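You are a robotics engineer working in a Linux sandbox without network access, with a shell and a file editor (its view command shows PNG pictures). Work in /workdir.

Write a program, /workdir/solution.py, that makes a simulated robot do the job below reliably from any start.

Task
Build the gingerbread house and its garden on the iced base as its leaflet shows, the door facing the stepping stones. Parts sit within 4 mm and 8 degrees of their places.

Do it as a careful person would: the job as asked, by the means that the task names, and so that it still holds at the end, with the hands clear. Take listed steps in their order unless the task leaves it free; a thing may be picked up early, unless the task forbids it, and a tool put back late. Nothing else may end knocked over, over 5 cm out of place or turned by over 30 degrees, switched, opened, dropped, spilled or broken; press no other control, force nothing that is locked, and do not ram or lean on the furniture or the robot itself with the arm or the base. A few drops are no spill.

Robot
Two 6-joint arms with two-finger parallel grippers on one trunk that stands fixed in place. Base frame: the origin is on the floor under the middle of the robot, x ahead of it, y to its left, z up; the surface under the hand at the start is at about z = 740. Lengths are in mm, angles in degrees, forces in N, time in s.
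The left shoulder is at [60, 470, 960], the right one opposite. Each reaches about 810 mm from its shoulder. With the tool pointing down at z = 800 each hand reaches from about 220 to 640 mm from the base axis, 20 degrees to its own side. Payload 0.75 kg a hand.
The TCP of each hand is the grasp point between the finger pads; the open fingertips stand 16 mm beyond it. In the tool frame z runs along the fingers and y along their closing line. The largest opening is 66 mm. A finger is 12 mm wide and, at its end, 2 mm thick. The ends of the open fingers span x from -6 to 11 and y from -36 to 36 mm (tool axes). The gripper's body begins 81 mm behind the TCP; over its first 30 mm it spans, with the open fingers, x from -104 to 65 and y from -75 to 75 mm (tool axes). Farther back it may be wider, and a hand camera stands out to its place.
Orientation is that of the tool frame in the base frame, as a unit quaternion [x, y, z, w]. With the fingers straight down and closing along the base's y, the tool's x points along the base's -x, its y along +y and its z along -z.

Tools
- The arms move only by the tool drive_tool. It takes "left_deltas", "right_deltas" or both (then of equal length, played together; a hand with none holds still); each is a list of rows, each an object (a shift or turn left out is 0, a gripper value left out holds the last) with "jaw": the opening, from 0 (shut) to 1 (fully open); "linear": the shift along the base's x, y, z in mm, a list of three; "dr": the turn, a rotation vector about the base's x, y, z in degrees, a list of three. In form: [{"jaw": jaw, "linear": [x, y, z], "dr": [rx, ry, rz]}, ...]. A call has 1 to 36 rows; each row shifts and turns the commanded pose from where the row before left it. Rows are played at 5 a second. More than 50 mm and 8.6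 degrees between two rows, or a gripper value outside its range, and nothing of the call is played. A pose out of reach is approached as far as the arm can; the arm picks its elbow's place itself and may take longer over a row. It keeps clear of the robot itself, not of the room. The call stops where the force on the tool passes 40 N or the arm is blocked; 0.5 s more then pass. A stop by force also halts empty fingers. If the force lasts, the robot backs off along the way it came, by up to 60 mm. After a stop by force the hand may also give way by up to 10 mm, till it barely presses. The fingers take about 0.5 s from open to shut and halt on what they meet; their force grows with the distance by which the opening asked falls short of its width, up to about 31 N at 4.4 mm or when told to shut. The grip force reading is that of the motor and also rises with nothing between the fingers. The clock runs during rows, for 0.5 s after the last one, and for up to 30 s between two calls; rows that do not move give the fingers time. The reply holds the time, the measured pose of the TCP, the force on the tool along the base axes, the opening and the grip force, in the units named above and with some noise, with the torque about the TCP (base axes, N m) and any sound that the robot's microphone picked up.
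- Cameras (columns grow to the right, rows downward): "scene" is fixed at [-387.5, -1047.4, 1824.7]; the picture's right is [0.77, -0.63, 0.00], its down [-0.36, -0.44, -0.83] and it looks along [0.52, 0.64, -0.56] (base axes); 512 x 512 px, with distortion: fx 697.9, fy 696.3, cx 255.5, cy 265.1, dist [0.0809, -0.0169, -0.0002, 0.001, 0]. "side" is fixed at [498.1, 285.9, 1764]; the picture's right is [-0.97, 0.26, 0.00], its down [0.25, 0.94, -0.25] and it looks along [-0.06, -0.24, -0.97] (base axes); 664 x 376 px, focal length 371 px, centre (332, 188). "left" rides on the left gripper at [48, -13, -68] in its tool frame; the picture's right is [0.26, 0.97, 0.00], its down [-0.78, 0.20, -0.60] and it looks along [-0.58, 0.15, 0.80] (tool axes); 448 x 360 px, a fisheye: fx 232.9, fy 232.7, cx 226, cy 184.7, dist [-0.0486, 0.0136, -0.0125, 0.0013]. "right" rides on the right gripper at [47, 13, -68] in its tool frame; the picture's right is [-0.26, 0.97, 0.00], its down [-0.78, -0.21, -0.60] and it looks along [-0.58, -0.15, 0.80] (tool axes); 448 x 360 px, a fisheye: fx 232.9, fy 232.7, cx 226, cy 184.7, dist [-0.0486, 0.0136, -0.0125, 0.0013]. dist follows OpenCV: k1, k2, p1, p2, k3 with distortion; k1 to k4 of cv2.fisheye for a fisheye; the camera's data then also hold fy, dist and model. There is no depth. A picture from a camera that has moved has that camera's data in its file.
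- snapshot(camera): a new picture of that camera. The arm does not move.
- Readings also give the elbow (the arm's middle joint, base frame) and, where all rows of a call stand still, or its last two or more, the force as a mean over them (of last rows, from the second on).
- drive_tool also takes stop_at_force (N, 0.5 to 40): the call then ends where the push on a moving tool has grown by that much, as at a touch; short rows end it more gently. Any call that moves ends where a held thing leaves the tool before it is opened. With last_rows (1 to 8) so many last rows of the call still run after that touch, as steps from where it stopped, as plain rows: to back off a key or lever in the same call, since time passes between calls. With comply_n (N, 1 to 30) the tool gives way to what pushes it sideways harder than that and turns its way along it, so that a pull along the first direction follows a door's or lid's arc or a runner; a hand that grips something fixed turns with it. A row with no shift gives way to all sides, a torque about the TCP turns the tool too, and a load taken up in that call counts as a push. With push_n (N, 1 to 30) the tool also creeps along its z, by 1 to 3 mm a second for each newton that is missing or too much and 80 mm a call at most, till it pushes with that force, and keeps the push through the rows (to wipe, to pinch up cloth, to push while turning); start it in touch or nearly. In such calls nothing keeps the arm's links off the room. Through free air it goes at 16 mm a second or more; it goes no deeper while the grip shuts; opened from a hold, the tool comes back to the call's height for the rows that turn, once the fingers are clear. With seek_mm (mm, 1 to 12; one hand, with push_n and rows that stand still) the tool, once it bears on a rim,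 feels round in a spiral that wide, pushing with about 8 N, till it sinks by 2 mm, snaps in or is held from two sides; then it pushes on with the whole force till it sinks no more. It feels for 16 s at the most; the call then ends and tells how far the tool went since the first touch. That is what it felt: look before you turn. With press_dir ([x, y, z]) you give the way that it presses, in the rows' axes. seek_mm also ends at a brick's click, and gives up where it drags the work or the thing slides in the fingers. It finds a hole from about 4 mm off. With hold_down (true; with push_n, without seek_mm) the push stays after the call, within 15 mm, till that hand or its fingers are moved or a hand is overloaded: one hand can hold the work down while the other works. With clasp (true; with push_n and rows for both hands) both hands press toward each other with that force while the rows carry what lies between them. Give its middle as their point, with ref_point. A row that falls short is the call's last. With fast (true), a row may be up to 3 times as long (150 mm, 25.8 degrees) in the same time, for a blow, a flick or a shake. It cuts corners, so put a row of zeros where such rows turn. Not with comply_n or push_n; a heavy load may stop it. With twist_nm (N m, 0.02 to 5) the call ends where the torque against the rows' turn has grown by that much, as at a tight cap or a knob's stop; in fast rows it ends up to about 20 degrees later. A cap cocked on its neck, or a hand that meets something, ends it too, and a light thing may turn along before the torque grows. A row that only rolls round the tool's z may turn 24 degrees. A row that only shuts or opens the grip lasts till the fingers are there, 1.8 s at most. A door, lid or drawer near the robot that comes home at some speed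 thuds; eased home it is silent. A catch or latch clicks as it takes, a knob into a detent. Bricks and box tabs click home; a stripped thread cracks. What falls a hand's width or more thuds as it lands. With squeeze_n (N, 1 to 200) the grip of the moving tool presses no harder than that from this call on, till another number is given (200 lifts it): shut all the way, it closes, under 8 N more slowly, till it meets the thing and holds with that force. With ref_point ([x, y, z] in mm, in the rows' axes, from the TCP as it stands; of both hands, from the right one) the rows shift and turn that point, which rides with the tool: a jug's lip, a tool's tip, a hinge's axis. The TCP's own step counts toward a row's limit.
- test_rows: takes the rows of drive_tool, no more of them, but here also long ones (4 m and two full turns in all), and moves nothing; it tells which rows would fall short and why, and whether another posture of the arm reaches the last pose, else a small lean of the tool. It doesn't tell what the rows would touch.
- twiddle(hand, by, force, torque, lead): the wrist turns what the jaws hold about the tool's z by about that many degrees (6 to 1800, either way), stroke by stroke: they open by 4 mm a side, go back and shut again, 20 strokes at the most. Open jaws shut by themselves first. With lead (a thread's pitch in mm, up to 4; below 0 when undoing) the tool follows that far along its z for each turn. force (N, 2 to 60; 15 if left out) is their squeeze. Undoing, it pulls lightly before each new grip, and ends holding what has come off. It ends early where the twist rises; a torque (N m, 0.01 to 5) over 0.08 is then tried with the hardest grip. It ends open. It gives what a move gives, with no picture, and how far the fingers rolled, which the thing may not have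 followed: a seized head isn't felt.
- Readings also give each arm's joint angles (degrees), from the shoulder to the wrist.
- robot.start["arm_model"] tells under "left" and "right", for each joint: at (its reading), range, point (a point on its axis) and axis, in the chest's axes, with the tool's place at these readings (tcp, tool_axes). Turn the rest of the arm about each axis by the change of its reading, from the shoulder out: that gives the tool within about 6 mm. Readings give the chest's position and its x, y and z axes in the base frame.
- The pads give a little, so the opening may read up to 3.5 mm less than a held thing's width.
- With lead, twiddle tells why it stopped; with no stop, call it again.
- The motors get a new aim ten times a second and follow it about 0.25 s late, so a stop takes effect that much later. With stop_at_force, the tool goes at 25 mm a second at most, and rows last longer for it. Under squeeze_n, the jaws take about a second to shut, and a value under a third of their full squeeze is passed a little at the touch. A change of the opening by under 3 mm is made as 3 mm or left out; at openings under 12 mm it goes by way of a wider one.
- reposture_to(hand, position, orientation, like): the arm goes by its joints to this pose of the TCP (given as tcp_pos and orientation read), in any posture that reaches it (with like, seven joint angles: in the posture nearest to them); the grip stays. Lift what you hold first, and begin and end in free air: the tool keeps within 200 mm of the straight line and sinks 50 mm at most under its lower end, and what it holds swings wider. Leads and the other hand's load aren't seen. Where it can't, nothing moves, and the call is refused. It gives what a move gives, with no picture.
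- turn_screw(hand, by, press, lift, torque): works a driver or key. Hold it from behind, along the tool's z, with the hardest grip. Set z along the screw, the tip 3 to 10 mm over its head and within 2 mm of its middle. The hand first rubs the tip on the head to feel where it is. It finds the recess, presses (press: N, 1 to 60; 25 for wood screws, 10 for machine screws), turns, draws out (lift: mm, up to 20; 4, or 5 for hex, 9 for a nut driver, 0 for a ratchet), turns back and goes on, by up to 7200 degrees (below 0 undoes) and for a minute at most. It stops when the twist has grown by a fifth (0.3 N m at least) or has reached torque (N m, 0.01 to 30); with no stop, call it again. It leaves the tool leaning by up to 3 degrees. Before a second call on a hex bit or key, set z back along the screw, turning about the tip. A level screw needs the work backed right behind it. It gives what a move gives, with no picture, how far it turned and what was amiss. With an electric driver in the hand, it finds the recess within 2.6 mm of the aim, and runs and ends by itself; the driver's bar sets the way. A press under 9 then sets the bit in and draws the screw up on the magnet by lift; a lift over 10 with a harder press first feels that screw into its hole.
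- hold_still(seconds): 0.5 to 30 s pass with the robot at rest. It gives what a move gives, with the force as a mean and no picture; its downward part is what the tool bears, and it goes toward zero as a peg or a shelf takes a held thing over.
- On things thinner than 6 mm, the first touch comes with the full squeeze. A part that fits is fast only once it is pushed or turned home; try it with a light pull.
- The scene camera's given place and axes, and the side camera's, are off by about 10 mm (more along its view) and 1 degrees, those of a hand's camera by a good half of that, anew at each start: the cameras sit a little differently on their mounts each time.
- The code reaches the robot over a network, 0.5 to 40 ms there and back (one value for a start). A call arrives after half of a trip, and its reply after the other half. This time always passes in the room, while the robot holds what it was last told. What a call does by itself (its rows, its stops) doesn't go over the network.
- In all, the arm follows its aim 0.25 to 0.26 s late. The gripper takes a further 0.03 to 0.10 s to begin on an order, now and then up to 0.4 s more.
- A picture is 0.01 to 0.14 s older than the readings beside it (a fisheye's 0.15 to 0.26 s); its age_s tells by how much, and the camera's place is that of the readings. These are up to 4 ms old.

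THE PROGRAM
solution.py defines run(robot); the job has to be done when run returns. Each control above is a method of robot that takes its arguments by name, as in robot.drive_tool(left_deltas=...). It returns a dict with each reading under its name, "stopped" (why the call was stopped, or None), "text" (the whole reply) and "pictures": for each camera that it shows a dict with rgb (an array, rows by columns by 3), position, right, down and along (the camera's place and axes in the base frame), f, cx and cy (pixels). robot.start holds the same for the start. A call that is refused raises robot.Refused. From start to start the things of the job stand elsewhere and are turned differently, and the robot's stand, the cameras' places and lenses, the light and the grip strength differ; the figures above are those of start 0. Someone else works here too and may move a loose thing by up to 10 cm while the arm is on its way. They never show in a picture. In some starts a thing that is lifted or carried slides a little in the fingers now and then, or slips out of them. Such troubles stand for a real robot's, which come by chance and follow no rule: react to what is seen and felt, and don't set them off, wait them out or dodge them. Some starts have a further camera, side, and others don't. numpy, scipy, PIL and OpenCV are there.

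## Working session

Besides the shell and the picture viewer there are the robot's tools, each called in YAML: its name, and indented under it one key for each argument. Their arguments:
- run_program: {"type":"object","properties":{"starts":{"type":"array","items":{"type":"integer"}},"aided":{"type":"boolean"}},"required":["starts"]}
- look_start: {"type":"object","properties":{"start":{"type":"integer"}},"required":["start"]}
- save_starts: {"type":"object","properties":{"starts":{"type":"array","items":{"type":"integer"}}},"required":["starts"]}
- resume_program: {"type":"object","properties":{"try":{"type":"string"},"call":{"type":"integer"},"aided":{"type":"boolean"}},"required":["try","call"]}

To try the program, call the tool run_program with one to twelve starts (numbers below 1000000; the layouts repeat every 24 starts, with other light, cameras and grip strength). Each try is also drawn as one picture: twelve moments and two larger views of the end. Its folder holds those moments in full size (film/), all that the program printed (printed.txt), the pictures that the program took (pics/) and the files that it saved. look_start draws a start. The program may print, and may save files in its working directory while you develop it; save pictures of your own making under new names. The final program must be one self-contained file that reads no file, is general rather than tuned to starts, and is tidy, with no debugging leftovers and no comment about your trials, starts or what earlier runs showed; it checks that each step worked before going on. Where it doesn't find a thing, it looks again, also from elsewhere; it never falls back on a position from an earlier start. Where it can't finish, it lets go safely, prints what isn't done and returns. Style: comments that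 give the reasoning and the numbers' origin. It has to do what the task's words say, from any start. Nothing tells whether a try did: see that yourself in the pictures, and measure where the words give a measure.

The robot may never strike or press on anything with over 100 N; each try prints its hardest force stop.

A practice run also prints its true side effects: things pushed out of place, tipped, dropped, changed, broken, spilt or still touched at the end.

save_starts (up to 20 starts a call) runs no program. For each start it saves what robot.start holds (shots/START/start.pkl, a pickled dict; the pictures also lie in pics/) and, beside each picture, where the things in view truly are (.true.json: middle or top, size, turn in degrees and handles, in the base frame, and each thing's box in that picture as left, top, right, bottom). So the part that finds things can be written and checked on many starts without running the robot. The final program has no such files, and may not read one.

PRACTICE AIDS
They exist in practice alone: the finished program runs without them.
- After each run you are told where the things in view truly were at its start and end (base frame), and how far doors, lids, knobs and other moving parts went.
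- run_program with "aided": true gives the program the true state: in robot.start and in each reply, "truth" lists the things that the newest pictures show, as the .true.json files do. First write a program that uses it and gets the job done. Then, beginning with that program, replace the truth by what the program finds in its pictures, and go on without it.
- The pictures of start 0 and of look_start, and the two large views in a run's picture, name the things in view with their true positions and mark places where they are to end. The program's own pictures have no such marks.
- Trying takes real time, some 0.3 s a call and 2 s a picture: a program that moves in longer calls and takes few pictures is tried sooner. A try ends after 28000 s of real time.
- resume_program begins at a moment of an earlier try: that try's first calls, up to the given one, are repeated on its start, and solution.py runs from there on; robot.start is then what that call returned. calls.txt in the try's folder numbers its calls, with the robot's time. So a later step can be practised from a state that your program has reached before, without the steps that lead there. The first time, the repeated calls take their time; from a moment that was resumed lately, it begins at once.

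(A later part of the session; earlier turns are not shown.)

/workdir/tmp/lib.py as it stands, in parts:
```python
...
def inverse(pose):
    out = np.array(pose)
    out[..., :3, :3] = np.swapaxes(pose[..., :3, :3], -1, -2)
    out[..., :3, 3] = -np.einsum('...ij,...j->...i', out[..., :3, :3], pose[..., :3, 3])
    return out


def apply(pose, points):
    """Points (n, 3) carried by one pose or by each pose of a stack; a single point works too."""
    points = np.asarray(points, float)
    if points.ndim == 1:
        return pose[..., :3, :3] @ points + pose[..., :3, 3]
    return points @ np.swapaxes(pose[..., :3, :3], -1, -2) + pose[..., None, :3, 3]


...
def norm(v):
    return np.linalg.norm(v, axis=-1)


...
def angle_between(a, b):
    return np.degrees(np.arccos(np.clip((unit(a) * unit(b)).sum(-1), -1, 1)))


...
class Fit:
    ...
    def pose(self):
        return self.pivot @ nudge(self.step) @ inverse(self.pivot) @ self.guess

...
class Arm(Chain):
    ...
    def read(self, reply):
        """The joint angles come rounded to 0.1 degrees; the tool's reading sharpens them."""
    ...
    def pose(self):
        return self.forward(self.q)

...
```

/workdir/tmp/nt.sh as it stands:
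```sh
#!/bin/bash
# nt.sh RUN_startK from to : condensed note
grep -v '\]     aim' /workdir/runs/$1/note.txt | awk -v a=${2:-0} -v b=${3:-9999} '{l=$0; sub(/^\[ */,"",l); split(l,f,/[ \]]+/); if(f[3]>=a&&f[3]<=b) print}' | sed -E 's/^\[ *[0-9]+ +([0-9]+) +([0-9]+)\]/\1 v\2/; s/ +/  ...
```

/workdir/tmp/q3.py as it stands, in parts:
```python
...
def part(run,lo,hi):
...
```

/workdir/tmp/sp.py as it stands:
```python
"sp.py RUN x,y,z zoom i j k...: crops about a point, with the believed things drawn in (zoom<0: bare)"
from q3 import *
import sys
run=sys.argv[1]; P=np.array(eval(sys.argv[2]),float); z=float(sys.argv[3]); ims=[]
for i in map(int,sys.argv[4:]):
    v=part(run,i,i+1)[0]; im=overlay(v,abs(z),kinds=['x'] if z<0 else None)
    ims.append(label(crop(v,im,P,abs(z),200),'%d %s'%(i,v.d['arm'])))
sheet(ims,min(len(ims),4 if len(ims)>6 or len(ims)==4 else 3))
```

```bash
cd /workdir; cat tmp/dbg.py; cat tmp/s1.py; cat tmp/q3.py; cat tmp/st.py; cat src/g_bench.py
```

```text
# ---- development only ----
import resource, pickle, time, traceback, os
np.set_printoptions(precision=2,suppress=True,linewidth=170)
NOTE=open('note.txt','w'); T0=time.time(); VIEWS=[]; MOVES=[]; NOW={'t':0,'calls':0,'wait':0}
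def say(*a): print('[%4.0f %4.0f %3d]'%(time.time()-T0,NOW['t'],len(VIEWS)),*a,file=NOTE,flush=True)
class Spy:
    def __init__(s,r): s.r=r; s.start=r.start; s.Refused=r.Refused
    def __getattr__(s,n):
        def f(**kw):
            t=time.time()
            try: r=getattr(s.r,n)(**kw)
            except s.Refused as e: say('REFUSED',n,str(e)[:110]); raise
            NOW['wait']+=time.time()-t; NOW['calls']+=1; NOW['t']=r.get('t',NOW['t']); NOW['last']=r
            if r.get('stopped'): say('STOP',r['stopped'])
            return r
        return f
def wrap_method(cls,name):
    def deco(g):
        f=getattr(cls,name); setattr(cls,name,lambda s,*a,**k:g(f,s,*a,**k))
    return deco
@wrap_method(Bench,'snap')
def _(f,s,arm):
    v=f(s,arm); v.index=len(VIEWS); r=NOW['last']; p=r['pictures'][arm.name]
    VIEWS.append(dict(pic={**p,'rgb':cv2.imencode('.png',p['rgb'])[1]},pose=v.pose,hands=v.hands,balance=v.balance,arm=arm.name,reading=arm.reading,zero=arm.zero,mount=arm.mount,truth=r.get('truth'),
        things=[(t.kind,t.pose.copy(),t.seat is not None,any(a.load is t for a in s.arms)) for t in s.things],call=NOW['calls'],t=NOW['t']))
    return v
@wrap_method(Arm,'follow')
def _(f,s,path,*a,**k):
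    q0=s.q; f(s,path,*a,**k); MOVES.append((s.name,q0,path[-1],s.q,s.trim.copy(),np.diff(np.vstack([q0,path]),axis=0)[-1],len(path)))
DONE=[0,0]
def dump():
    while DONE[0]<len(VIEWS):
        a,b=DONE[0],min(DONE[0]+90,len(VIEWS)); pickle.dump(dict(views=VIEWS[a:b],moves=MOVES[DONE[1]:]),open('log_%04d.pkl'%a,'wb')); DONE[:]=b,len(MOVES); VIEWS[a:b]=[0]*(b-a)
def finish():
    dump(); say('end; waited %.0f cpu %.0f calls %d rss %d'%(NOW['wait'],time.process_time(),NOW['calls'],resource.getrusage(0).ru_maxrss/1024))
def setup(robot):
    LIMIT[0]=3400; MAXSET[0]=3
"fences in the rack: surveys, and 140's later looks"
from st import *
import re
def part(run,lo,hi):
    out={}
    for f in sorted(glob.glob(f'/workdir/runs/{run}/log*.pkl')):
        a=int(f[-8:-4])
        if a>hi or a+95<lo: continue
        for j,d in enumerate(pickle.load(open(f,'rb'))['views']):
            if lo<=a+j<hi:
                v=S.View({**d['pic'],'rgb':cv2.imdecode(d['pic']['rgb'],1)},d['pose'],d['hands']); v.balance=d['balance']; v.d=d; out[a+j]=v
    return [out[k] for k in sorted(out)]
def marks(run,word): return [int(m.group(1)) for l in open('../runs/%s/note.txt'%run) for m in [re.match(r'\[ *\d+ +\d+ +(\d+)\] '+word,l)] if m]
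if __name__=='__main__':
  FITS=[]; _i=S.Fit.__init__
  def init(s,k,*a,**kw): _i(s,k,*a,**kw); FITS.append(s)
  S.Fit.__init__=init
  for k in range(134,144):
    run='036_start%d'%k; e=marks(run,'prepare')[0]; V=part(run,0,e+1); b=state(V,e,k)
    true=[t.centre for t in b.things if t.kind=='fence']; b.things=[t for t in b.things if t.kind!='fence']; b.missing=['fence']*4; FITS.clear()
    b.find_racked(V[8:22]); print(k,len(b.missing),' '.join('%.0f:m%.2f n%d'%(min(norm(f.thing.centre-c) for c in true),f.match,f.count) for f in sorted(FITS,key=lambda f:-f.evidence)[:7]),flush=True)
  run='036_start140'
  for e in marks(run,'take_stock')[1:]:
    s=max(x for x in marks(run,'follow base') if x<e); V=part(run,s-10,e+1); b=state(V,len(V)-1,140)
    b.things=[t for t in b.things if t.kind!='fence' or t.seat is not None]; b.missing=['fence']*2; FITS.clear(); b.find_racked(V[:-1])
    print(e,len(b.missing),' '.join('%s:m%.2f n%d'%(f.thing.centre.round(),f.match,f.count) for f in sorted(FITS,key=lambda f:-f.evidence)[:4]),flush=True)
    for j,batch in enumerate(b.lying('fence',V[:10])):
        near=lambda spot:[v for v in sorted(V[:10],key=lambda v:norm(v.eye-spot)) if v.shows(spot[None])[0]][:3]
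        F=[b.fit('fence',g,near(S.Thing('fence',g).centre)) for g in batch]
        print('    ',j,' '.join('%s %.0f:m%.2f n%d%s'%(f.thing.centre.round(),yaw_of(f.pose),f.share,f.count,'' if b.plausible(f.thing) else 'X') for f in F))
        if j==1: break
"state(V,i): a Builder on a kinematic stand-in, as things stood at view i"
from sv import *
import lib as S
class Rb:
    class Refused(Exception): pass
    def __init__(s,k): s.start=pickle.load(open(f'/workdir/shots/{k%24}/start.pkl','rb'))
def state(V,i,k=0):
    b=S.Builder(Rb(k)); d=V[i].d
    for arm in b.arms:
        w=[v for v in V[:i+2] if v.d['arm']==arm.name][-1].d if arm.name!=d['arm'] else d
        arm.reading,arm.zero,arm.mount=w['reading'],w['zero'],w['mount']; arm.gap=w.get('gap',66)
        def go(path,gap=None,free=True,arm=arm):
            arm.reading=path[-1]-arm.zero; arm.gap=arm.gap if gap is None else gap
            if arm.load: arm.load.pose=arm.pose@arm.hold
        arm.follow=go; arm.anchor=lambda:None
    for kind,p,seated,held in d['things']:
        t=S.Thing(kind,p); b.things.append(t)
        if kind=='base': b.base=t
        if kind=='rack': b.rack=t; b.left_end=355
        if kind=='block': b.right_end=t.centre[1]-115
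        if seated:
            t.seat=inverse(b.base.pose)@p
        if held:
            arm=min(b.arms,key=lambda a:norm(a.pose[:3,3]-t.centre)); arm.load=t; arm.hold=inverse(arm.pose)@p; arm.grasp=inverse(arm.hold)
            arm.width={'lollipop':23,'roof':19,'stem':18,'cap':28.5,'candy stick':9}.get(kind,6.5); arm.gap=arm.width-2
    r0=[t for t in next(v for v in V if any(t[0]=='rack' for t in v.d['things']) and any(t[0]=='block' for t in v.d['things'])).d['things'] if t[0]=='rack'][0]
    b.rack_place=S.Thing('rack',r0[1]); b.left_end=b.rack_place.centre[1]+125; b.floor,b.far_end=TABLE,np.inf; b.arranged=True
    return b


# ---------------------------------------------------------------------------------------------
# The bench: what stands where, and how the arms get about without touching it
# ---------------------------------------------------------------------------------------------

def ball_gaps(a, b):
    """The least gap between each cloud of balls in a and the one cloud b."""
    squares = (a[..., None, :3] ** 2).sum(-1) + (b[:, :3] ** 2).sum(-1) - 2 * a[..., :3] @ b[:, :3].T
    return (np.sqrt(np.maximum(squares, 0)) - a[..., 3:] - b[:, 3]).min((-1, -2))


def gap_to(balls, things):
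    """The least gap between each cloud of balls and these things, as far as it is under 30 mm."""
    points, gaps = balls[..., :3], np.full(balls.shape[:-2], 30.0)
    low, high = points.reshape(-1, 3).min(0) - 70, points.reshape(-1, 3).max(0) + 70
    for thing in things:
        if norm(thing.centre - np.clip(thing.centre, low, high)) < norm(thing.size):
            gaps = np.minimum(gaps, (thing.distance(points) - balls[..., 3]).min(-1))
    return gaps


def from_side(way, weight=0.06):
    """A wish for Bench.post: to be seen from that direction."""
    return lambda ways, _: weight * angle_between(ways, way)


def across(pose, rise=0.7, weight=0.12):
    """A wish for Bench.post: to see a plate, or what a hand holds, from either of its faces."""
    sides = unit(np.outer([1, -1], pose[:3, 1]) + rise * Z)
    return lambda ways, _: weight * angle_between(ways[:, None], sides).min(1)


class Bench:
    ROOMY = 22.0   # the gap kept on free moves: the arm strays up to 10 mm from its path
    ALOOF = 34.0   # the gap kept from the other arm: nearer, the robot cuts moves short

    def __init__(self, robot):
        self.robot = robot
        self.arms = [Arm(robot, name) for name in ('left', 'right')]
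        self.things = []
        self.base = self.rack = None
        # Till the table is surveyed: keep over the tallest part, and short of a leaning leaflet.
        self.floor, self.far_end = TABLE + 115, 650.0
        self.left_end, self.right_end = np.inf, -np.inf   # of the room for the kit
        self.idle = self.setbacks = 0   # the steps, and the mishaps, since a part last went in
        self.random = np.random.default_rng(0)
        self.balance = {arm: np.ones(3, np.float32) for arm in self.arms}

    def other(self, arm):
        return self.arms[arm is self.arms[0]]

    def whim(self, shape=None):
        """A chance cost that grows while nothing gets done, so that no plan fails over and over."""
        return (1.5 * self.setbacks + 0.5 * max(self.idle - 5, 0)) * self.random.random(shape)

    def standing(self, *but):
        """The things that are in no hand."""
        loads = [arm.load for arm in self.arms]
        return [thing for thing in self.things if thing not in but and thing not in loads]

    def clearance(self, balls, things):
        """The least gap between each cloud of balls and the room with these things in it."""
        x, y, z = np.moveaxis(balls[..., :3], -1, 0)
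        gaps = np.minimum(z - self.floor, np.maximum(x - 170, z - 835))   # the robot's platform
        gaps = np.minimum(gaps, np.hypot(x - 20, y) - 60)                 # its post
        shoulders = np.stack([x - 60, np.abs(y) - 470, np.maximum(z - 980, 0)], -1)
        gaps = np.minimum(gaps, norm(shoulders) - 100)                    # and its shoulders
        gaps = np.minimum(gaps, 0.9 * (self.far_end - x) + 0.42 * (z - TABLE))
        # To the left of the rack stands someone else's work, up to 80 mm high.
        beside = np.maximum(self.left_end - y, 310 - x)
        gaps = np.minimum(gaps, np.maximum(beside, z - TABLE - 80))
        return np.minimum((gaps - balls[..., 3]).min(-1), gap_to(balls, things))

    def room_for(self, arm, q, gap=None, mind_other=True):
        """The gap that an arm would have in each posture, from the room and the other arm."""
        balls = arm.balls(q, gap)
        gaps = self.clearance(balls, self.standing())
        if not mind_other:
            return gaps
        return np.minimum(gaps, ball_gaps(balls, self.other(arm).reserved()) * self.ROOMY / self.ALOOF)

    def detours(self, arm, goal, tight):
        """Lists of postures through which a way may lead, the plainest first.

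        A tight end is best left, or come to, from above or along the fingers.
        """
        def off(pose, up, back):
            return [arm.solve(arm.lifted(pose @ shift(z=-back), up))] if up or back else []

        def length(ends):
            return sum(sum(end) or 300 * (gap < self.ROOMY - 3) for end, gap in zip(ends, tight))

        ends = [(0, 0), (50, 0), (0, 50), (110, 0), (50, 70)]
        for first, last in sorted(itertools.product(ends, ends), key=length):
            yield off(arm.pose, *first) + off(goal, *last)
        random = np.random.default_rng(0)
        for spread in np.linspace(0, 1, 24):
            first, last = (off(pose, random.uniform(10, 90), random.uniform(0, 70))[0]
                           for pose in (arm.pose, goal))
            middle = (first + last) / 2 + random.normal(size=6) * 25 * spread
            middle[:3] += (arm.solve(arm.home) - middle)[:3] * random.uniform(0.3, 1)
            yield [first, np.clip(middle, JOINT_LOW, JOINT_HIGH), last]

    def way(self, arm, goal, gap, roomy):
        """Joint postures, one a row, that lead to the goal pose clear of everything, or None.

        Near its ends, where it is slow, a way may be as tight as those ends are.
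        """
        start, end = arm.q, arm.solve(goal)
        width = max(arm.gap, gap or 0)
        tight = self.room_for(arm, np.array([start, end]), width) - 2.5
        for corners in self.detours(arm, goal, tight) if self.room_for(arm, end, gap) > 0 else []:
            corners = np.array([start, *corners, end])
            fine = np.vstack([np.linspace(a, b, int(np.abs(b - a).max() / 2) + 2)[:-1]
                              for a, b in zip(corners[:-1], corners[1:])] + [end])
            poses = arm.forward(fine)
            shifts = norm(np.diff(poses[:, :3, 3], axis=0))
            turns = np.degrees(norm(np.diff(poses[:, :3, :3], axis=0).reshape(-1, 9)) / np.sqrt(2))
            gone = np.r_[0, np.cumsum(np.maximum(shifts, 2 * turns))]
            leeway = 0.25 * np.maximum(np.array([gone, gone[-1] - gone]) - 45, 0)
            needed = np.minimum(roomy, (tight[:, None] + leeway).min(0))
            if all((self.room_for(arm, fine[k::5], width) >= needed[k::5]).all()
                   for k in (0, 2, 4) if k < len(fine)):
                pace = np.interp(needed[1:], (6, self.ROOMY), (0.3, 1))
                rows = np.max([shifts / 44, turns / 7.6, np.abs(np.diff(fine, axis=0)).max(1) / 10],
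                              axis=0)
                rows = np.r_[0, np.cumsum(rows / pace + 1e-6)]
                at = eased(rows[-1]) * rows[-1]
                return np.transpose([np.interp(at, rows, joint) for joint in fine.T])
        return None

    def travel(self, arm, goal, gap=None, shoo=True, must=True):
        """A free move. The other arm goes home first if it is in the way and may be shooed."""
        other = self.other(arm)
        crowded = shoo and ball_gaps(arm.balls(arm.solve(goal), gap), other.balls()) < self.ALOOF
        path = None if crowded else self.way(arm, goal, gap, self.ROOMY)
        if path is None and shoo:
            with contextlib.suppress(Trouble):
                self.send_home(other)
            path = self.way(arm, goal, gap, self.ROOMY)
        if path is None and must:
            path = self.way(arm, goal, gap, self.ROOMY / 2)
        if path is None and must and goal is not arm.home:
            self.send_home(arm)
            path = self.way(arm, goal, gap, self.ROOMY / 2)
        if path is not None:
            arm.trim *= 0.6   # what was learnt at one spot holds only in part at the next
            arm.anchor()
            arm.follow(path, gap)
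        elif must:
            raise Trouble(f'no free way for the {arm.name} arm')
        return path is not None

    def send_home(self, arm):
        if norm(difference(arm.pose, arm.home)) > 25:
            self.travel(arm, arm.home, shoo=False)

    def snap(self, arm):
        """A picture from where the arm stands. The still row first brings fresh readings."""
        arm.play([arm.order])
        picture = self.robot.snapshot(camera=arm.name)['pictures'][arm.name]
        hands = np.vstack([arm.balls(loaded=False)[:2 * len(FINGER)],
                           self.other(arm).balls(loaded=False)])
        view = View(picture, arm.pose @ arm.mount, hands)
        view.balance = self.balance[arm]
        return view

    def look(self, *args, **options):
        return self.snap(self.post(*args, **options))

    def post(self, spots, arms=None, distances=(170, 220, 280), wish=from_side(Z), but=(), shoo=True):
        """Send an empty hand to the best place from which its camera sees these points.

        `wish` adds a cost, in seconds of travel, for each way to the eye and its posture.
        """
        spots = np.reshape(spots, (-1, 3))
        distance, slope, bearing, roll = grid(distances, (5, 20, 35, 50, 65, 80), span(0, 330, 30),
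                                              span(0, 330, 30))
        # The fingers fill the picture's lower half, so the middle goes 16 degrees above its axis.
        cameras = (shift(*spots.mean(0)) @ turn(2, bearing) @ turn(1, slope) @ shift(z=distance)
                   @ turn(0, 180) @ turn(2, roll) @ turn(0, -16))
        offers = []
        for arm in arms or [arm for arm in self.arms if not arm.load]:
            poses = cameras @ inverse(arm.mount)
            index = np.flatnonzero(arm.slack(poses) > 5)
            q = arm.solve(poses[index])
            costs = np.abs(q - arm.q).max(1) / 45 + (distance[index] - distances[0]) / 25
            costs += wish(unit(cameras[index, :3, 3] - spots.mean(0)), q) + self.whim(len(q))
            offers += [(cost, i, self.arms.index(arm), poses[i], False)
                       for cost, i in zip(costs, index)]
        # Each offer is weighed roughly, then with what hides the points, then tried.
        heapq.heapify(offers)
        things, sight, tries = [t for t in self.things if t not in but], {}, 0
        while offers and tries < 10:
            cost, i, side, pose, weighed = heapq.heappop(offers)
            arm = self.arms[side]
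            q, blockers = arm.solve(pose), self.other(arm).balls(loaded=False)
            if not weighed:
                if (side, i // 12) not in sight:
                    sight[side, i // 12] = in_sight(cameras[i, :3, 3], spots, blockers, things).mean()
                if sight[side, i // 12] > 0.15 and self.room_for(arm, q, OPEN, not shoo) > self.ROOMY:
                    crowded = ball_gaps(arm.balls(q, OPEN), blockers) < self.ALOOF
                    cost += 14 * (1 - sight[side, i // 12]) + 3 * crowded
                    heapq.heappush(offers, (cost, i, side, pose, True))
                continue
            with contextlib.suppress(Trouble):
                if self.travel(arm, pose, OPEN, shoo, must=tries > 3):
                    return arm
            tries += 1
        raise Trouble('no place to look from')
```

```bash
cd /workdir/tmp; W=190 bash nt.sh 038_start156 28 80; echo ....; W=190 bash nt.sh 038_start156 470 500; echo; W=190 bash nt.sh 038_start160 355 368; ls ../runs/038_start156 | head -20; sed -n 1,12p ../runs/038_start156/calls.txt | cut -c1-250
```

```text
188 v28 confirm lollipop [392 135 748] 0.85 True m1.00 n84 [0.1 0.6 -0 -1.2 3 -0.2] 1
195 v29 confirm cap [467 -295 768] 0.76 True m0.83 n24 [0.3 0.3 -0.8 0.2 0.1 0] 1
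203 v30 confirm stem [637 -314 763] 0.62 True m0.85 n65 [-0.5 0.5 0.1 0.3 0.5 0.3] 1
203 v30 prepare missing [] ['base [567 28 749]', 'leaflet [896 1 875]', 'rack [585 294 746]', 'block [483 -226 750]', 'roof [597 -199 758]', 'roof [708 -200 758]', 'candy stick [511 -225 763
227 v31 drag rack [445 293 746] [-140 0 -0]
236 v33 find_holder rack [446 294 746] -178
244 v34 inspect lollipop [391 135 748]m0.90 n79 [-0.6 -0.6 0.1 -0.3 -5 1.1]
249 v35 pregrasp m0.95 n80 [0.1 -0.1 0 1.9 -1.2 0.4]
259 v35 closed 21.1/23 force 3.6 [-0.5 -0.3 -0 0 0.2 0]
262 v36 gauge v1 try0 m1.00 n25 [0.5 0.6 -0.5 -0 0 0] sc [0.57] turn 0 
262 v36 pick True lollipop [392 135 772] left tilt 4 gap 21.1 slack 35
269 v37 gauge v1 try0 m0.80 n25 [-0.3 -0.4 0.1 -0 0 -0] sc [0.53] turn 0 
278 v37 put_down [273 199 751]
282 v38 inspect lollipop [258 217 748]m1.00 n78 [-2.3 2.1 0 0.2 1.3 -1.7]
288 v39 drag TROUBLE the base is no longer where it was [('drag', 2594)]
338 v49 follow base [644 39 749]m0.29 n1460 [0.8 -0.4 0.2 0 0 -0.5]
338 v49 follow rack [446 294 746]m0.83 n791 [0.4 1.2 -0.6 -0 0 -0.1]
338 v49 follow block [483 -226 750]m0.67 n1491 [0.1 -0.4 -0.1 -0 0 0.2]
338 v49 sight_base m0.00 n0 [0 0 0]
338 v49 review done
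338 v49 take_stock missing []
380 v50 drag base [644 39 749] [-300 -20 -0]
428 v56 find_holder base [645 38 749] -85
470 v57 drag base [645 38 749] [-300 -20 -0]
511 v63 find_holder base [649 36 749] -85
538 v64 STOP stopped in row 1 (left hand): the force on the tool passed its limit at 40 N (the readings are from after the stop); the commanded pose is now the measured one
542 v64 drag base [450 27 749] [-300 0 -0]
595 v70 find_holder base [500 38 749] -63
608 v72 inspect footed tree [388 255 782]m0.62 n140 [-0.4 -1.3 0.9 -1.5 0.6 3]
613 v73 pregrasp m0.20 n68 [-2.8 1.7 -0.1 2.7 -0.7 -1.2]
621 v73 closed 5.1/6 force 20.8 [-0.5 -0.5 0.4 0.2 0.2 -0.3]
624 v74 gauge v1 try0 m0.59 n60 [1.5 -0.5 -1.5 -0.9 -1.2 -0.4] 
624 v74 pick True footed tree [390 254 806] left tilt 23 gap 5.1 slack 21
624 v74 step TROUBLE no free place for the footed tree [('step', 2875), ('arrange', 2758), ('haul', 2768), ('plan_put_down', 2137)]
....
3040 v470 sight_base m0.63 n149 [-0.1 -0 0.3] | m0.81 n33 [-0.2 -0.1 0.4] | m0.58 n116 [0.1 0.2 0.3]
3040 v470 gauge v2 try0 m0.66 n94 [-0 0.2 0 0.1 -0.4 -0.6] 
3040 v470 lower fence left tilt 29 slack 20
3048 v472 sight_base m0.56 n123 [0.1 -0.1 0.3] | m0.90 n20 [0.2 0 0.2] | m0.51 n102 [0 0.3 0.4]
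3048 v472 gauge v2 try0 m0.61 n75 [0.3 0.2 0.2 0 1.2 -0.3] AT [-1.5 -0.5 7.6 -0.3 7.9 -0.2]
3055 v474 sight_base m0.57 n126 [-0.3 0.4 0.3] | m0.78 n25 [-0 -0 0.3] | m0.50 n103 [0.1 0.4 0.2]
3055 v474 gauge v2 try0 m0.65 n76 [-0.5 0.2 0.2 0.4 -0.8 -0.3] AT [0.4 -0.5 7 0.2 0.8 -0.3]
3059 v476 sight_base m0.52 n127 [0.5 0 0.3] | m0.65 n24 [0 -0 0.4] | m0.51 n103 [-0.1 0.2 0.3]
3059 v476 gauge v2 try0 m0.56 n63 [-0 0.4 0.1 -0 -0.2 -0.2] AT [0.2 -0.6 1 -0.6 0.3 0.2]
3066 v478 sight_base m0.59 n152 [-0.2 -0.4 0.4] | m0.80 n40 [-0 0 0.4] | m0.53 n106 [0.1 0.3 0.4]
3066 v478 verify SEATED fence [314 -116 768]m0.33 n141 [-1.6 -0.9 -0.6 -0.9 -0.5 0.3]
3081 v479 STOP stopped in row 1 (left hand): the force on the tool passed its limit at 40 N (the readings are from after the stop); the commanded pose is now the measured one
3084 v479 drag rack [438 298 746] [151.87 -5.94 0]
3092 v481 find_holder rack [438 301 746] -179
3103 v482 STOP stopped in row 1 (left hand): the force on the tool passed its limit at 40 N (the readings are from after the stop); the commanded pose is now the measured one
3107 v482 drag rack [445 297 746] [146.71 -6.24 0]
3114 v484 find_holder rack [444 298 746] -179
3126 v485 STOP stopped in row 1 (left hand): the force on the tool passed its limit at 40 N (the readings are from after the stop); the commanded pose is now the measured one
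3130 v485 drag rack [448 296 746] [140.78 -3.97 0]
3138 v487 find_holder rack [448 296 745] -179
3158 v490 verify SEATED fence [314 -116 768]m0.38 n144 [-1.7 -0.8 -0.1 -1 -0.4 0.5]
3158 v490 verify SEATED fence [294 -57 768]m0.42 n109 [-1 0.6 0.3 0.1 -0.3 -0.3]
3158 v490 verify SEATED fence [253 61 768]m0.47 n67 [-2.1 -0.3 -0.1 -1.9 -0.5 -0.8]
3158 v490 verify SEATED cap [330 -59 788]m0.86 n100 [0.4 0.3 0.6 0.1 0.1 -0.2]
3173 v492 verify SEATED lollipop [312 -21 776]m0.53 n101 [-3.5 -1.6 0.2 4.8 -0.5 0.7]
3173 v492 verify SEATED lollipop [284 61 776]m0.51 n101 [-1.5 -3.4 -0 -2 -1.5 -0.5]
3173 v492 verify SEATED stem [331 -58 766]m0.67 n41 [0.4 0.2 0.2 0 -0.2 -0.1]
3173 v492 verify SEATED pointed tree [374 -93 795]m0.65 n185 [0 1.4 0.5 0 0.3 -0]
3173 v492 verify SEATED pointed tree [444 -68 795]m0.76 n162 [1.1 -0.3 0.3 -0.1 -0 0.7]
3173 v492 verify SEATED footed tree [444 -68 783]m0.23 n148 [-3.1 0 -0.1 -2.9 -1.4 -0.1]
3173 v492 verify SEATED footed tree [374 -93 783]m0.22 n180 [-7.8 -0 -0.3 -3.7 -0.4 -0.1]
3173 v492 verify SEATED candy stick [376 40 858]m0.76 n286 [0 -0 -0.3 -0.1 0.2 -0.1]
3173 v492 verify SEATED roof [363 75 834]m0.80 n259 [-0.4 -1 -0.4 0.1 0.5 -0.5]
3173 v492 verify SEATED roof [388 5 834]m0.84 n510 [0.1 -2 -0.2 -0.1 0.1 -0.2]
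3173 v492 verify SEATED door gable [338 27 803]m0.53 n130 [0.8 0.2 0.3 0.1 -0.1 -0.5]
3173 v492 verify SEATED window gable [413 53 803]m0.69 n85 [-1 0.4 -0 0.2 -0.4 -0.1]
3173 v492 verify SEATED wall [362 80 779]m0.51 n41 [0 0.3 -0 -2.5 -1 -0.5]
3173 v492 verify SEATED wall [390 0 779]m0.53 n67 [1.5 0.3 0.2 3.7 -1.1 0.2]
3173 v492 review done
3191 v493 STOP stopped in row 1 (left hand): the force on the tool passed its limit at 40 N (the readings are from after the stop); the commanded pose is now the measured one
3195 v493 drag rack [474 288 745] [136.73 -1.31 0]
3203 v495 find_holder rack [473 289 746] -179
3224 v496 drag rack [590 296 746] [111.48 5.72 0]
3232 v498 find_holder rack [588 295 746] -179
3242 v498 TODO []
3242 v498 end; waited 6203 cpu 327 calls 2289 rss 431

2260 v356 sight_base m0.62 n83 [-0 0.2 0.2] | m0.82 n27 [0.1 -0 0.1] | m0.58 n57 [-0.9 0.4 0.3]
2260 v356 gauge v2 try0 m0.63 n97 [0.3 -0.2 0.2 -0.8 1.1 0.1] AT [-0.9 -0.8 6 -0.2 -1.1 0.2]
2265 v358 sight_base m0.64 n77 [0.5 -0 0.2] | m0.80 n22 [0.1 0 0.1] | m0.54 n54 [-0.6 0.3 0.4]
2265 v358 gauge v2 try0 m0.55 n72 [0.1 -0.5 -1.3 -0.9 -0.8 0.6] AT [0.1 0.5 0.7 -0.1 -0.2 -0.1]
2273 v360 sight_base m0.71 n121 [-0.4 0.7 0.1] | m0.59 n106 [0.5 -0 0.4] | m0.60 n55 [-0.5 0.3 0.1]
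2273 v360 verify SEATED fence [240 -169 767]m0.32 n110 [-3 0.4 -0.6 -1.9 -0.2 -1.8]
2290 v361 STOP stopped in row 1 (left hand): the force on the tool passed its limit at 40 N (the readings are from after the stop); the commanded pose is now the measured one
2294 v361 drag rack [441 172 748] [139.28 1.96 -0]
2302 v363 find_holder rack [440 173 746] 4
2324 v364 drag rack [569 192 746] [120.3 10.93 0]
2332 v366 find_holder rack [568 184 745] 4
calls.txt
film
film.png
log_0000.pkl
log_0074.pkl
log_0164.pkl
log_0183.pkl
log_0246.pkl
log_0308.pkl
log_0375.pkl
log_0440.pkl
note.txt
pics
printed.txt
solution.py
1 10.9 s reposture_to
2 13.4 s drive_tool
3 14.2 s reposture_to
4 16.9 s drive_tool
5 17.6 s reposture_to
6 20.8 s drive_tool
7 21.5 s drive_tool
8 21.5 s snapshot
9 23.3 s reposture_to
10 31.0 s drive_tool
11 31.7 s drive_tool
12 31.7 s snapshot
```

```bash
cd /workdir; awk '$2>3070 && $2<3086' runs/038_start156/calls.txt | tr '\n' ';'; echo; awk '$2>3205 && $2<3226' runs/038_start156/calls.txt | tr '\n' ';'; echo; awk '$2>2278 && $2<2296' runs/038_start160/calls.txt | tr '\n' ';'; echo; cat runs/038_start156/printed.txt | cut -c1-200 | head -30; cd tmp; cat > r1.py <<'E'
from q3 import *
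for run,idx in (('038_start156',(30,478,481,484,492,495,49,56,63)),('038_start160',(360,363))):
    for i in idx:
        v=part(run,i,i+1)[0]; d=v.d; P=v.pose@inverse(d['mount']); 
        H=[t for t in d['things'] if t[0]==('base' if i in(49,56,63) else 'rack')][0][1]
        tip=apply(P,[3.3,0,15.5+42])
        print(run,i,d['arm'],'tip',tip.round(),'local',apply(inverse(H),tip).round(),'z',P[:3,2].round(2),'x',P[:3,0].round(2),'q',d['reading'].round())
E
python3 r1.py
```

```text
2166 3073.1 s drive_tool;2167 3073.8 s drive_tool;2168 3073.8 s snapshot;2169 3076.0 s drive_tool;2170 3077.1 s drive_tool;2171 3079.6 s drive_tool;2172 3080.6 s drive_tool;2173 3081.3 s reposture_to;2174 3082.0 s reposture_to;2175 3084.5 s drive_tool;2176 3085.3 s reposture_to;
2261 3207.7 s drive_tool;2262 3208.4 s drive_tool;2263 3208.4 s snapshot;2264 3210.6 s drive_tool;2265 3211.8 s drive_tool;2266 3212.9 s drive_tool;2267 3215.3 s drive_tool;2268 3216.0 s drive_tool;2269 3216.7 s drive_tool;2270 3217.4 s drive_tool;2271 3218.2 s drive_tool;2272 3218.9 s drive_tool;2273 3219.6 s drive_tool;2274 3220.3 s drive_tool;2275 3221.0 s drive_tool;2276 3221.8 s reposture_to;2277 3224.3 s drive_tool;2278 3225.0 s reposture_to;
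1581 2283.0 s drive_tool;1582 2283.7 s drive_tool;1583 2283.7 s snapshot;1584 2285.9 s drive_tool;1585 2288.3 s drive_tool;1586 2289.0 s drive_tool;1587 2290.0 s drive_tool;1588 2290.8 s reposture_to;1589 2291.5 s reposture_to;1590 2294.1 s drive_tool;1591 2294.8 s reposture_to;
Looking again: the base is no longer where it was.
Looking again: no free place for the footed tree.
Looking again: the right hand has lost its load.
The candy stick is not at its place.
The house and its garden are built.
038_start156 30 left tip [503. 294. 753.] local [82. -1. 14.] z [-0.01  0.   -1.  ] x [-0.02  1.    0.  ] q [ 22.  36.  86.  -0.  59. -69.]
038_start156 478 left tip [434. 299. 752.] local [-1.  1. 14.] z [ 0.   -0.26 -0.97] x [-0.02  0.97 -0.26] q [ 16.  23. 111.  21.  43. -90.]
038_start156 481 left tip [438. 302. 754.] local [ 0. -1. 16.] z [-0.   -0.26 -0.97] x [-0.02  0.97 -0.26] q [ 16.  24. 110.  21.  44. -90.]
038_start156 484 left tip [445. 299. 754.] local [-1. -1. 16.] z [ 0.   -0.26 -0.97] x [-0.02  0.97 -0.26] q [ 16.  24. 109.  20.  45. -90.]
038_start156 492 left tip [447. 296. 753.] local [ 1. -1. 16.] z [ 0.   -0.26 -0.97] x [-0.02  0.97 -0.26] q [ 16.  25. 108.  20.  45. -90.]
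038_start156 495 left tip [471. 290. 751.] local [ 2. -1. 13.] z [ 0.   -0.26 -0.97] x [-0.03  0.97 -0.26] q [ 16.  29. 101.  19.  48. -87.]
038_start156 49 left tip [565.  16. 759.] local [ 17. -81.  19.] z [ 0.06 -0.7  -0.71] x [-0.06  0.71 -0.7 ] q [ 30.  59.  55.  50.  49. -86.]
038_start156 56 left tip [566.  16. 755.] local [ 15. -81.  15.] z [ 0.06 -0.7  -0.71] x [ 0.07 -0.71  0.7 ] q [29. 59. 56. 50. 49. 93.]
038_start156 63 left tip [559. 112. 757.] local [-84. -83.  17.] z [ 0.02 -0.25 -0.97] x [-0.09  0.96 -0.25] q [ 31.  57.  46.  12.  69. -60.]
038_start160 360 left tip [422. 182. 756.] local [ 1.  0. 16.] z [ 0.02 -0.26 -0.97] x [-0.08  0.96 -0.26] q [ 32.  28. 102.  18.  42. -71.]
038_start160 363 left tip [441. 173. 752.] local [ 2.  1. 15.] z [ 0.02 -0.26 -0.97] x [-0.07  0.96 -0.26] q [ 32.  31.  96.  17.  44. -71.]
```

```bash
cd /workdir; awk '$2>345 && $2<383' runs/038_start156/calls.txt | sed 's/ s drive_tool//' | tr '\n' ';'; echo; awk '$2>435 && $2<472' runs/038_start156/calls.txt | sed 's/ s drive_tool//' | tr '\n' ';'; echo;  awk '$2>515 && $2<545' runs/038_start156/calls.txt | sed 's/ s drive_tool//' | tr '\n' ';'; echo; for r in runs/03[678]_*; do echo -n "$r "; grep -E "drag (rack|base)|STOP|find_holder" $r/note.txt | sed -E 's/^\[[^]]*\] //; s/ +/ /g; s/\[ /[/g; s/\.( |\])/\1/g; s/STOP.*\((left|right) hand\).*/STOP/; s/STOP.*/stop/' | awk '/^drag/{printf "%s(%s,%s)", substr($2,1,1), $6,$7} /^STOP/{printf "!"} /^find/{printf ">%s,%s ",$3,$4}' | tr -d '['; echo; done; cd tmp; python3 sp.py 038_start156 565,16,759 3 49 50 56 57
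```

```text
232 347.5;233 348.2;234 348.2 s snapshot;235 350.6;236 351.7;237 354.0;238 355.5;239 356.6;240 357.7;241 358.9;242 361.2;243 362.7;244 363.8;245 364.9;246 366.1;247 368.6;248 370.5;249 373.0;250 374.5;251 377.1;252 377.8 s reposture_to;253 380.3;254 381.1 s reposture_to;
283 437.0;284 437.8;285 437.8 s snapshot;286 440.1;287 441.2;288 443.8;289 445.3;290 446.4;291 448.7;292 450.2;293 451.4;294 452.6;295 454.9;296 456.5;297 457.6;298 458.8;299 461.1;300 463.0;301 464.1;302 466.4;303 467.2 s reposture_to;304 469.7;305 470.4 s reposture_to;
332 518.9;333 519.6 s reposture_to;334 524.1;335 524.8;336 524.8 s snapshot;337 527.2;338 529.7;339 530.5;340 531.3;341 532.0;342 532.7;343 533.4;344 534.1;345 534.8;346 535.6;347 536.3;348 537.0;349 537.9;350 538.6 s reposture_to;351 539.3 s reposture_to;352 541.8;353 542.6 s reposture_to;354 544.9;
runs/036_start134 b(-220,0)>330,36 
runs/036_start135 b(-180,80)>356,-13 
runs/036_start136 r(-140,0)>421,181 b(-300,20)>330,-89 r(140.48,1.63)>567,180 
runs/036_start137 b(-220,0)>322,33 
runs/036_start138 r(-160,0)>359,104 r(158.93,-0.64)>522,109 
runs/036_start139 b(-220,20)>331,-27 
runs/036_start140 b(-180,40)>357,-6 
runs/036_start141 r(-60,0)>465,328 b(-220,40)>336,76 r(58.44,-0.93)>524,322 
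runs/036_start142 b(-200,0)>342,87 
runs/036_start143 b(-240,40)>359,11 
runs/037_start144 b(-140,0)>356,48 
runs/037_start145 b(-200,0)>359,79 
runs/037_start146 b(-140,-20)>390,23 b(-80,0)>324,24 
runs/037_start147 b(-100,-20)>347,60 
runs/037_start148 
runs/037_start149 b(-220,20)>327,86 
runs/037_start150 b(-180,60)>450,63 b(-120,20)>338,80 
runs/037_start151 r(-100,0)>467,289 b(-180,20)>391,-14 
runs/037_start152 r(-140,0)>398,180 b(-240,0)>310,-71 
runs/037_start153 r(-100,0)>433,217 b(-100,0)>349,-3 
runs/037_start154 b(-200,40)>328,-30 
runs/037_start155 b(-200,40)>560,-13 b(-200,40)>561,-13 b(-200,40)>562,-14 b(-220,40)>563,-14 b(-220,40)>371,21 
runs/038_start156 r(-140,0)>446,294 b(-300,-20)>645,38 b(-300,-20)>649,36 b(-300,0)>500,38 b(-60,0)>452,34 b(-100,-40)>367,0 b(-20,0)>361,-3 r(151.87,-5.94)>438,301 r(146.71,-6.24)>444,298 r(140.78,-3.97)>448,296 r(136.73,-1.31)>473,289 r(111.48,5.72)>588,295 
runs/038_start157 r(-140,0)>395,213 b(-180,20)>534,-47 b(-180,20)>354,-23 r(141.38,2.12)>535,202 
runs/038_start158 b(-260,20)>363,31 b(-40,0)>332,34 
runs/038_start159 b(-120,0)>361,-9 
runs/038_start160 r(-140,0)>421,182 b(-300,20)>333,-90 r(139.28,1.96)>440,173 r(120.3,10.93)>568,184 
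runs/038_start161 b(-200,-20)>359,2 
runs/038_start162 r(-160,0)>358,99 b(-20,0)>522,-175 r(158.51,2.64)>528,96 
runs/038_start163 b(-220,20)>332,-29 
runs/038_start164 b(-180,40)>362,-7 
```

View /workdir/tmp/a.png

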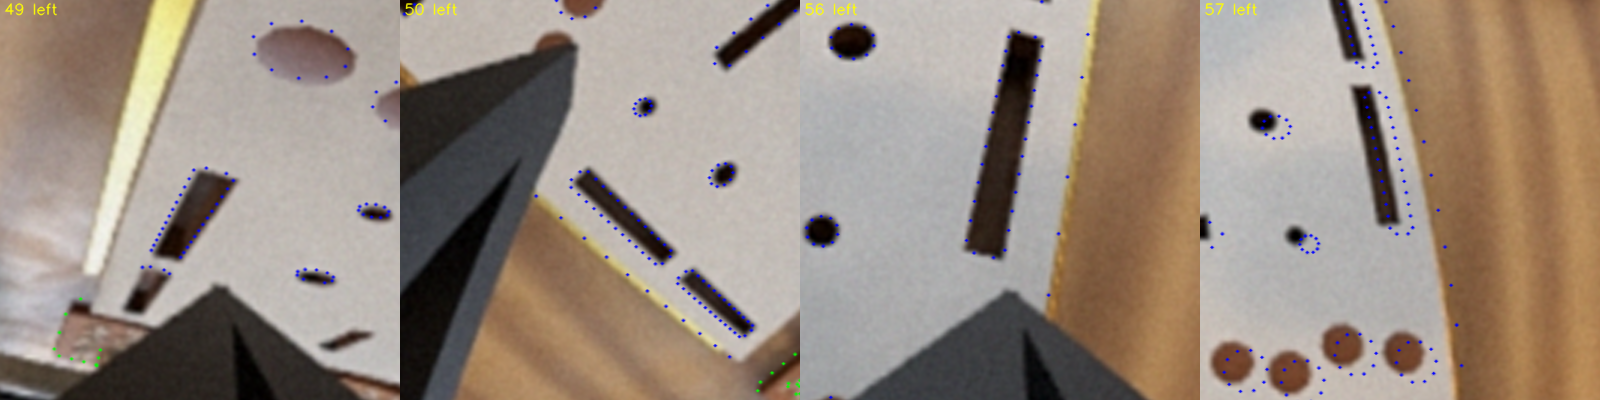

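```bash
cd /workdir/tmp; cat > r2.py <<'E'
from q3 import *
import os
for run in sorted(os.listdir('../runs')):
    if run[:3] not in ('036','037','038'): continue
    L=open('../runs/%s/note.txt'%run).read().split('\n'); out=[]
    for l in L:
        m=re.match(r'\[ *\d+ +\d+ +(\d+)\] drag (base|rack) \[([^\]]*)\] \[([^\]]*)\]',l)
        if m:
            i=int(m.group(1))-1; 
            try: v=part(run,i,i+1)[0]
            except: continue
            d=v.d; P=v.pose@inverse(d['mount']); H=[t for t in d['things'] if t[0]==m.group(2)][0][1]
            mv=norm((np.array(m.group(3).split(),float)-H[:3,3])[:2]); st=np.array(m.group(4).split(),float)
            out.append('%s%s t%.0f %.0f/%.0f'%(m.group(2)[0],'+' if st[0]>0 else '',angle_between(P[:3,2],-Z),mv,norm(st)))
    print(run[-3:],' | '.join(out))
E
python3 r2.py; cat ../src/j_grasps.py | sed -n 1,96p
```

```text
134 b t30 220/220
135 b t15 197/197
136 r t0 142/140 | b t30 305/301 | r+ t15 148/140
137 b t30 223/220
138 r t0 161/160 | r+ t15 166/159
139 b t30 224/221
140 b t15 188/184
141 r t0 60/60 | b t30 221/224 | r+ t0 60/58
142 b t30 201/200
143 b t15 209/243
144 b t15 148/140
145 b t0 209/200
146 b t30 145/141 | b t0 72/80
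147 b t15 109/102
148 
149 b t30 227/221
150 b t30 196/190 | b t15 129/122
151 r t15 99/100 | b t15 177/181
152 r t0 140/140 | b t15 248/240
153 r t0 102/100 | b t15 100/100
154 b t30 207/204
155 b t45 0/204 | b t45 1/204 | b t44 0/204 | b t30 0/224 | b t30 195/224
156 r t0 140/140 | b t45 1/301 | b t45 0/301 | b t15 199/300 | b t30 55/60 | b t45 109/108 | b t0 12/20 | r+ t15 6/152 | r+ t15 8/147 | r+ t15 5/141 | r+ t15 27/137 | r+ t15 117/112
157 r t0 141/140 | b t45 0/181 | b t45 183/181 | r+ t15 146/141
158 b t15 210/261 | b t15 37/40
159 b t15 121/120
160 r t0 141/140 | b t30 304/301 | r+ t15 22/139 | r+ t15 131/121
161 b t15 189/201
162 r t0 162/160 | b t15 16/20 | r+ t15 173/159
163 b t30 221/221
164 b t15 183/184


# ---------------------------------------------------------------------------------------------
# The ways to hold each kind
# ---------------------------------------------------------------------------------------------

# The turns that leave a part looking the same.
SPINS = turn(2, span(0, 345, 15))
SYMMETRY = {kind: turn(2, [0, 180]) for kind in PLATES}
SYMMETRY.update({'roof': shift()[None], 'lollipop': SPINS, 'stem': SPINS, 'cap': SPINS,
                 'candy stick': np.vstack([SPINS, SPINS @ turn(0, 180)])})


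def unseen(kind, holds, margin=0.0):
    """An endless cost where a hold turns a lollipop's stick away from the hand's camera."""
    return np.where((kind == 'lollipop') & (holds[..., 0, 2] > 0.1 - margin), np.inf, 0)


def fingertips(past=0.0):
    """Turns a frame into a tool pose whose fingertips reach `past` beyond that frame's origin."""
    return shift(-TIP_X, 0, np.asarray(past) - TIP_Z)


class Grasps:
    """Tool poses in a part's frame, with the part's width there and a cost for a poor hold.

    Each stands for all that its part's symmetry makes of it, as the hand cannot tell those apart.
    """

    def __init__(self, kind, *sets):
        tools, widths, costs = (np.concatenate(column) for column in zip(*sets))
        balls = carried(tools, hand_balls(widths + 6))
        free = (Thing(kind, shift()).distance(balls[..., :3], 20) - balls[..., 3]).min(-1) > 0.5
        self.kind, self.tools, self.widths, self.costs = kind, tools[free], widths[free], costs[free]

    def around(self, pose):
        """The tool poses at a part, by grasp and by symmetry."""
        return pose @ SYMMETRY[self.kind] @ self.tools[:, None]


def by_faces(solid):
    """A plate between the pads, from any side. Off its middle, a push turns it in the grip."""
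    step = max(solid.size[0] / 4, 6.5)
    tilts = np.r_[span(-60, 60, 10), span(80, 280, 20)]
    x, z, tilt, roll = grid(step * np.arange(4), span(6, 2 * solid.size[2], 0.8 * step), tilts,
                            (0, 180))
    tools = shift(x, 0, z) @ aim(0, tilt, roll) @ fingertips()
    across, back = grid((-4, 0, 4), (1, 5, 9, 13, 17))
    pad = apply(tools, np.c_[TIP_X + across, 0 * back, TIP_Z - back])
    inside = solid.planar(pad[..., 0], pad[..., 2]) < 0
    cover, root = inside.mean(1), apply(tools, [TIP_X, 0, TIP_Z - 30])
    keep = (cover > 0.55) & (inside[:, back < 6].mean(1) > 0.8)
    keep &= solid.planar(root[:, 0], root[:, 2]) > -3   # no deeper than the hand backs off
    costs = 4 * (1 - cover) + np.abs(pad[..., 0].mean(1)) / 12
    return tools[keep], np.full(keep.sum(), solid.thick), costs[keep]


def by_rim(solid):
    """A plate that has fallen flat, between two places on its rim that face each other.

    That is a poor hold, and costs more than a detour by the other hand.
    """
    points, normals = along(np.vstack([solid.outline, solid.outline[:1]]), 6)
    i, j = np.nonzero(norm(points[:, None] - points) > 0)
    line = points[i] - points[j]
    slant = np.maximum(angle_between(line, normals[i]), angle_between(-line, normals[j]))
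    middle = (points[i] + points[j]) / 2
    costs = 18 + slant / 6 + norm(middle - solid.centre[::2]) / 10
    good = np.flatnonzero((slant < 24) & (norm(line) < OPEN - 5) & (middle[:, 0] >= 0)
                          & (solid.planar(*middle.T) < -2))
    pick, tilt = grid(good[np.argsort(costs[good])[:40]], (-30, -15, 0, 15, 30))
    past = solid.thick / 2 - 1 - TIP_HALF * np.abs(np.sin(np.radians(tilt)))
    frames = shift(middle[pick, 0], 0, middle[pick, 1]) @ turn(0, 90)
    tools = frames @ aim(heading(line[pick]) - 90, tilt) @ fingertips(past)
    return (np.vstack([tools, tools @ shift(2 * TIP_X) @ turn(2, 180)]),
            np.tile(norm(line[pick]), 2), np.tile(costs[pick], 2))


def about_axis(width, heights, pasts, tilts, bearings=(0,), rolls=(0, 180), axis=(0, 0, 0), cost=0):
    """A round part, at these heights on its axis. The farther past that, the safer the hold."""
    height, past, bearing, tilt, roll = grid(heights, pasts, bearings, tilts, rolls)
    tools = shift(*axis[:2], height) @ aim(bearing, tilt, roll) @ fingertips(past)
    return tools, np.full(len(tools), width), cost + 0.4 * (max(pasts) - past) + np.abs(height) / 50


GRASPS = {kind: Grasps(kind, by_faces(SOLIDS[kind][0]), by_rim(SOLIDS[kind][0])) for kind in PLATES}
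GRASPS.update({kind: Grasps(kind, *sets) for kind, sets in {
    'roof': [about_axis(19.0, [17], [2, 5], [0, 10, 20, *span(30, 54, 4)], span(0, 345, 15),
                        axis=KNOB)],
    'candy stick': [about_axis(9.0, [0, -22], [1, 2.5, 4], span(40, 140, 10))],
    'lollipop': [about_axis(23.0, [0], [2, 4], [*span(0, 60, 5), *span(70, 150, 10)],
                            rolls=span(0, 345, 15))],
    # End to end, a stem can only be got out of a tight spot.
    'stem': [about_axis(18.0, [19, 24], [3, 6], span(0, 130, 5)),
             about_axis(44.0, [22], [2, 3.5], [90], rolls=(90, 270), cost=15)],
    'cap': [about_axis(28.5, [5.5], [2, 3, 4], [*span(0, 50, 5), *span(130, 180, 10)])]}.items()})
```

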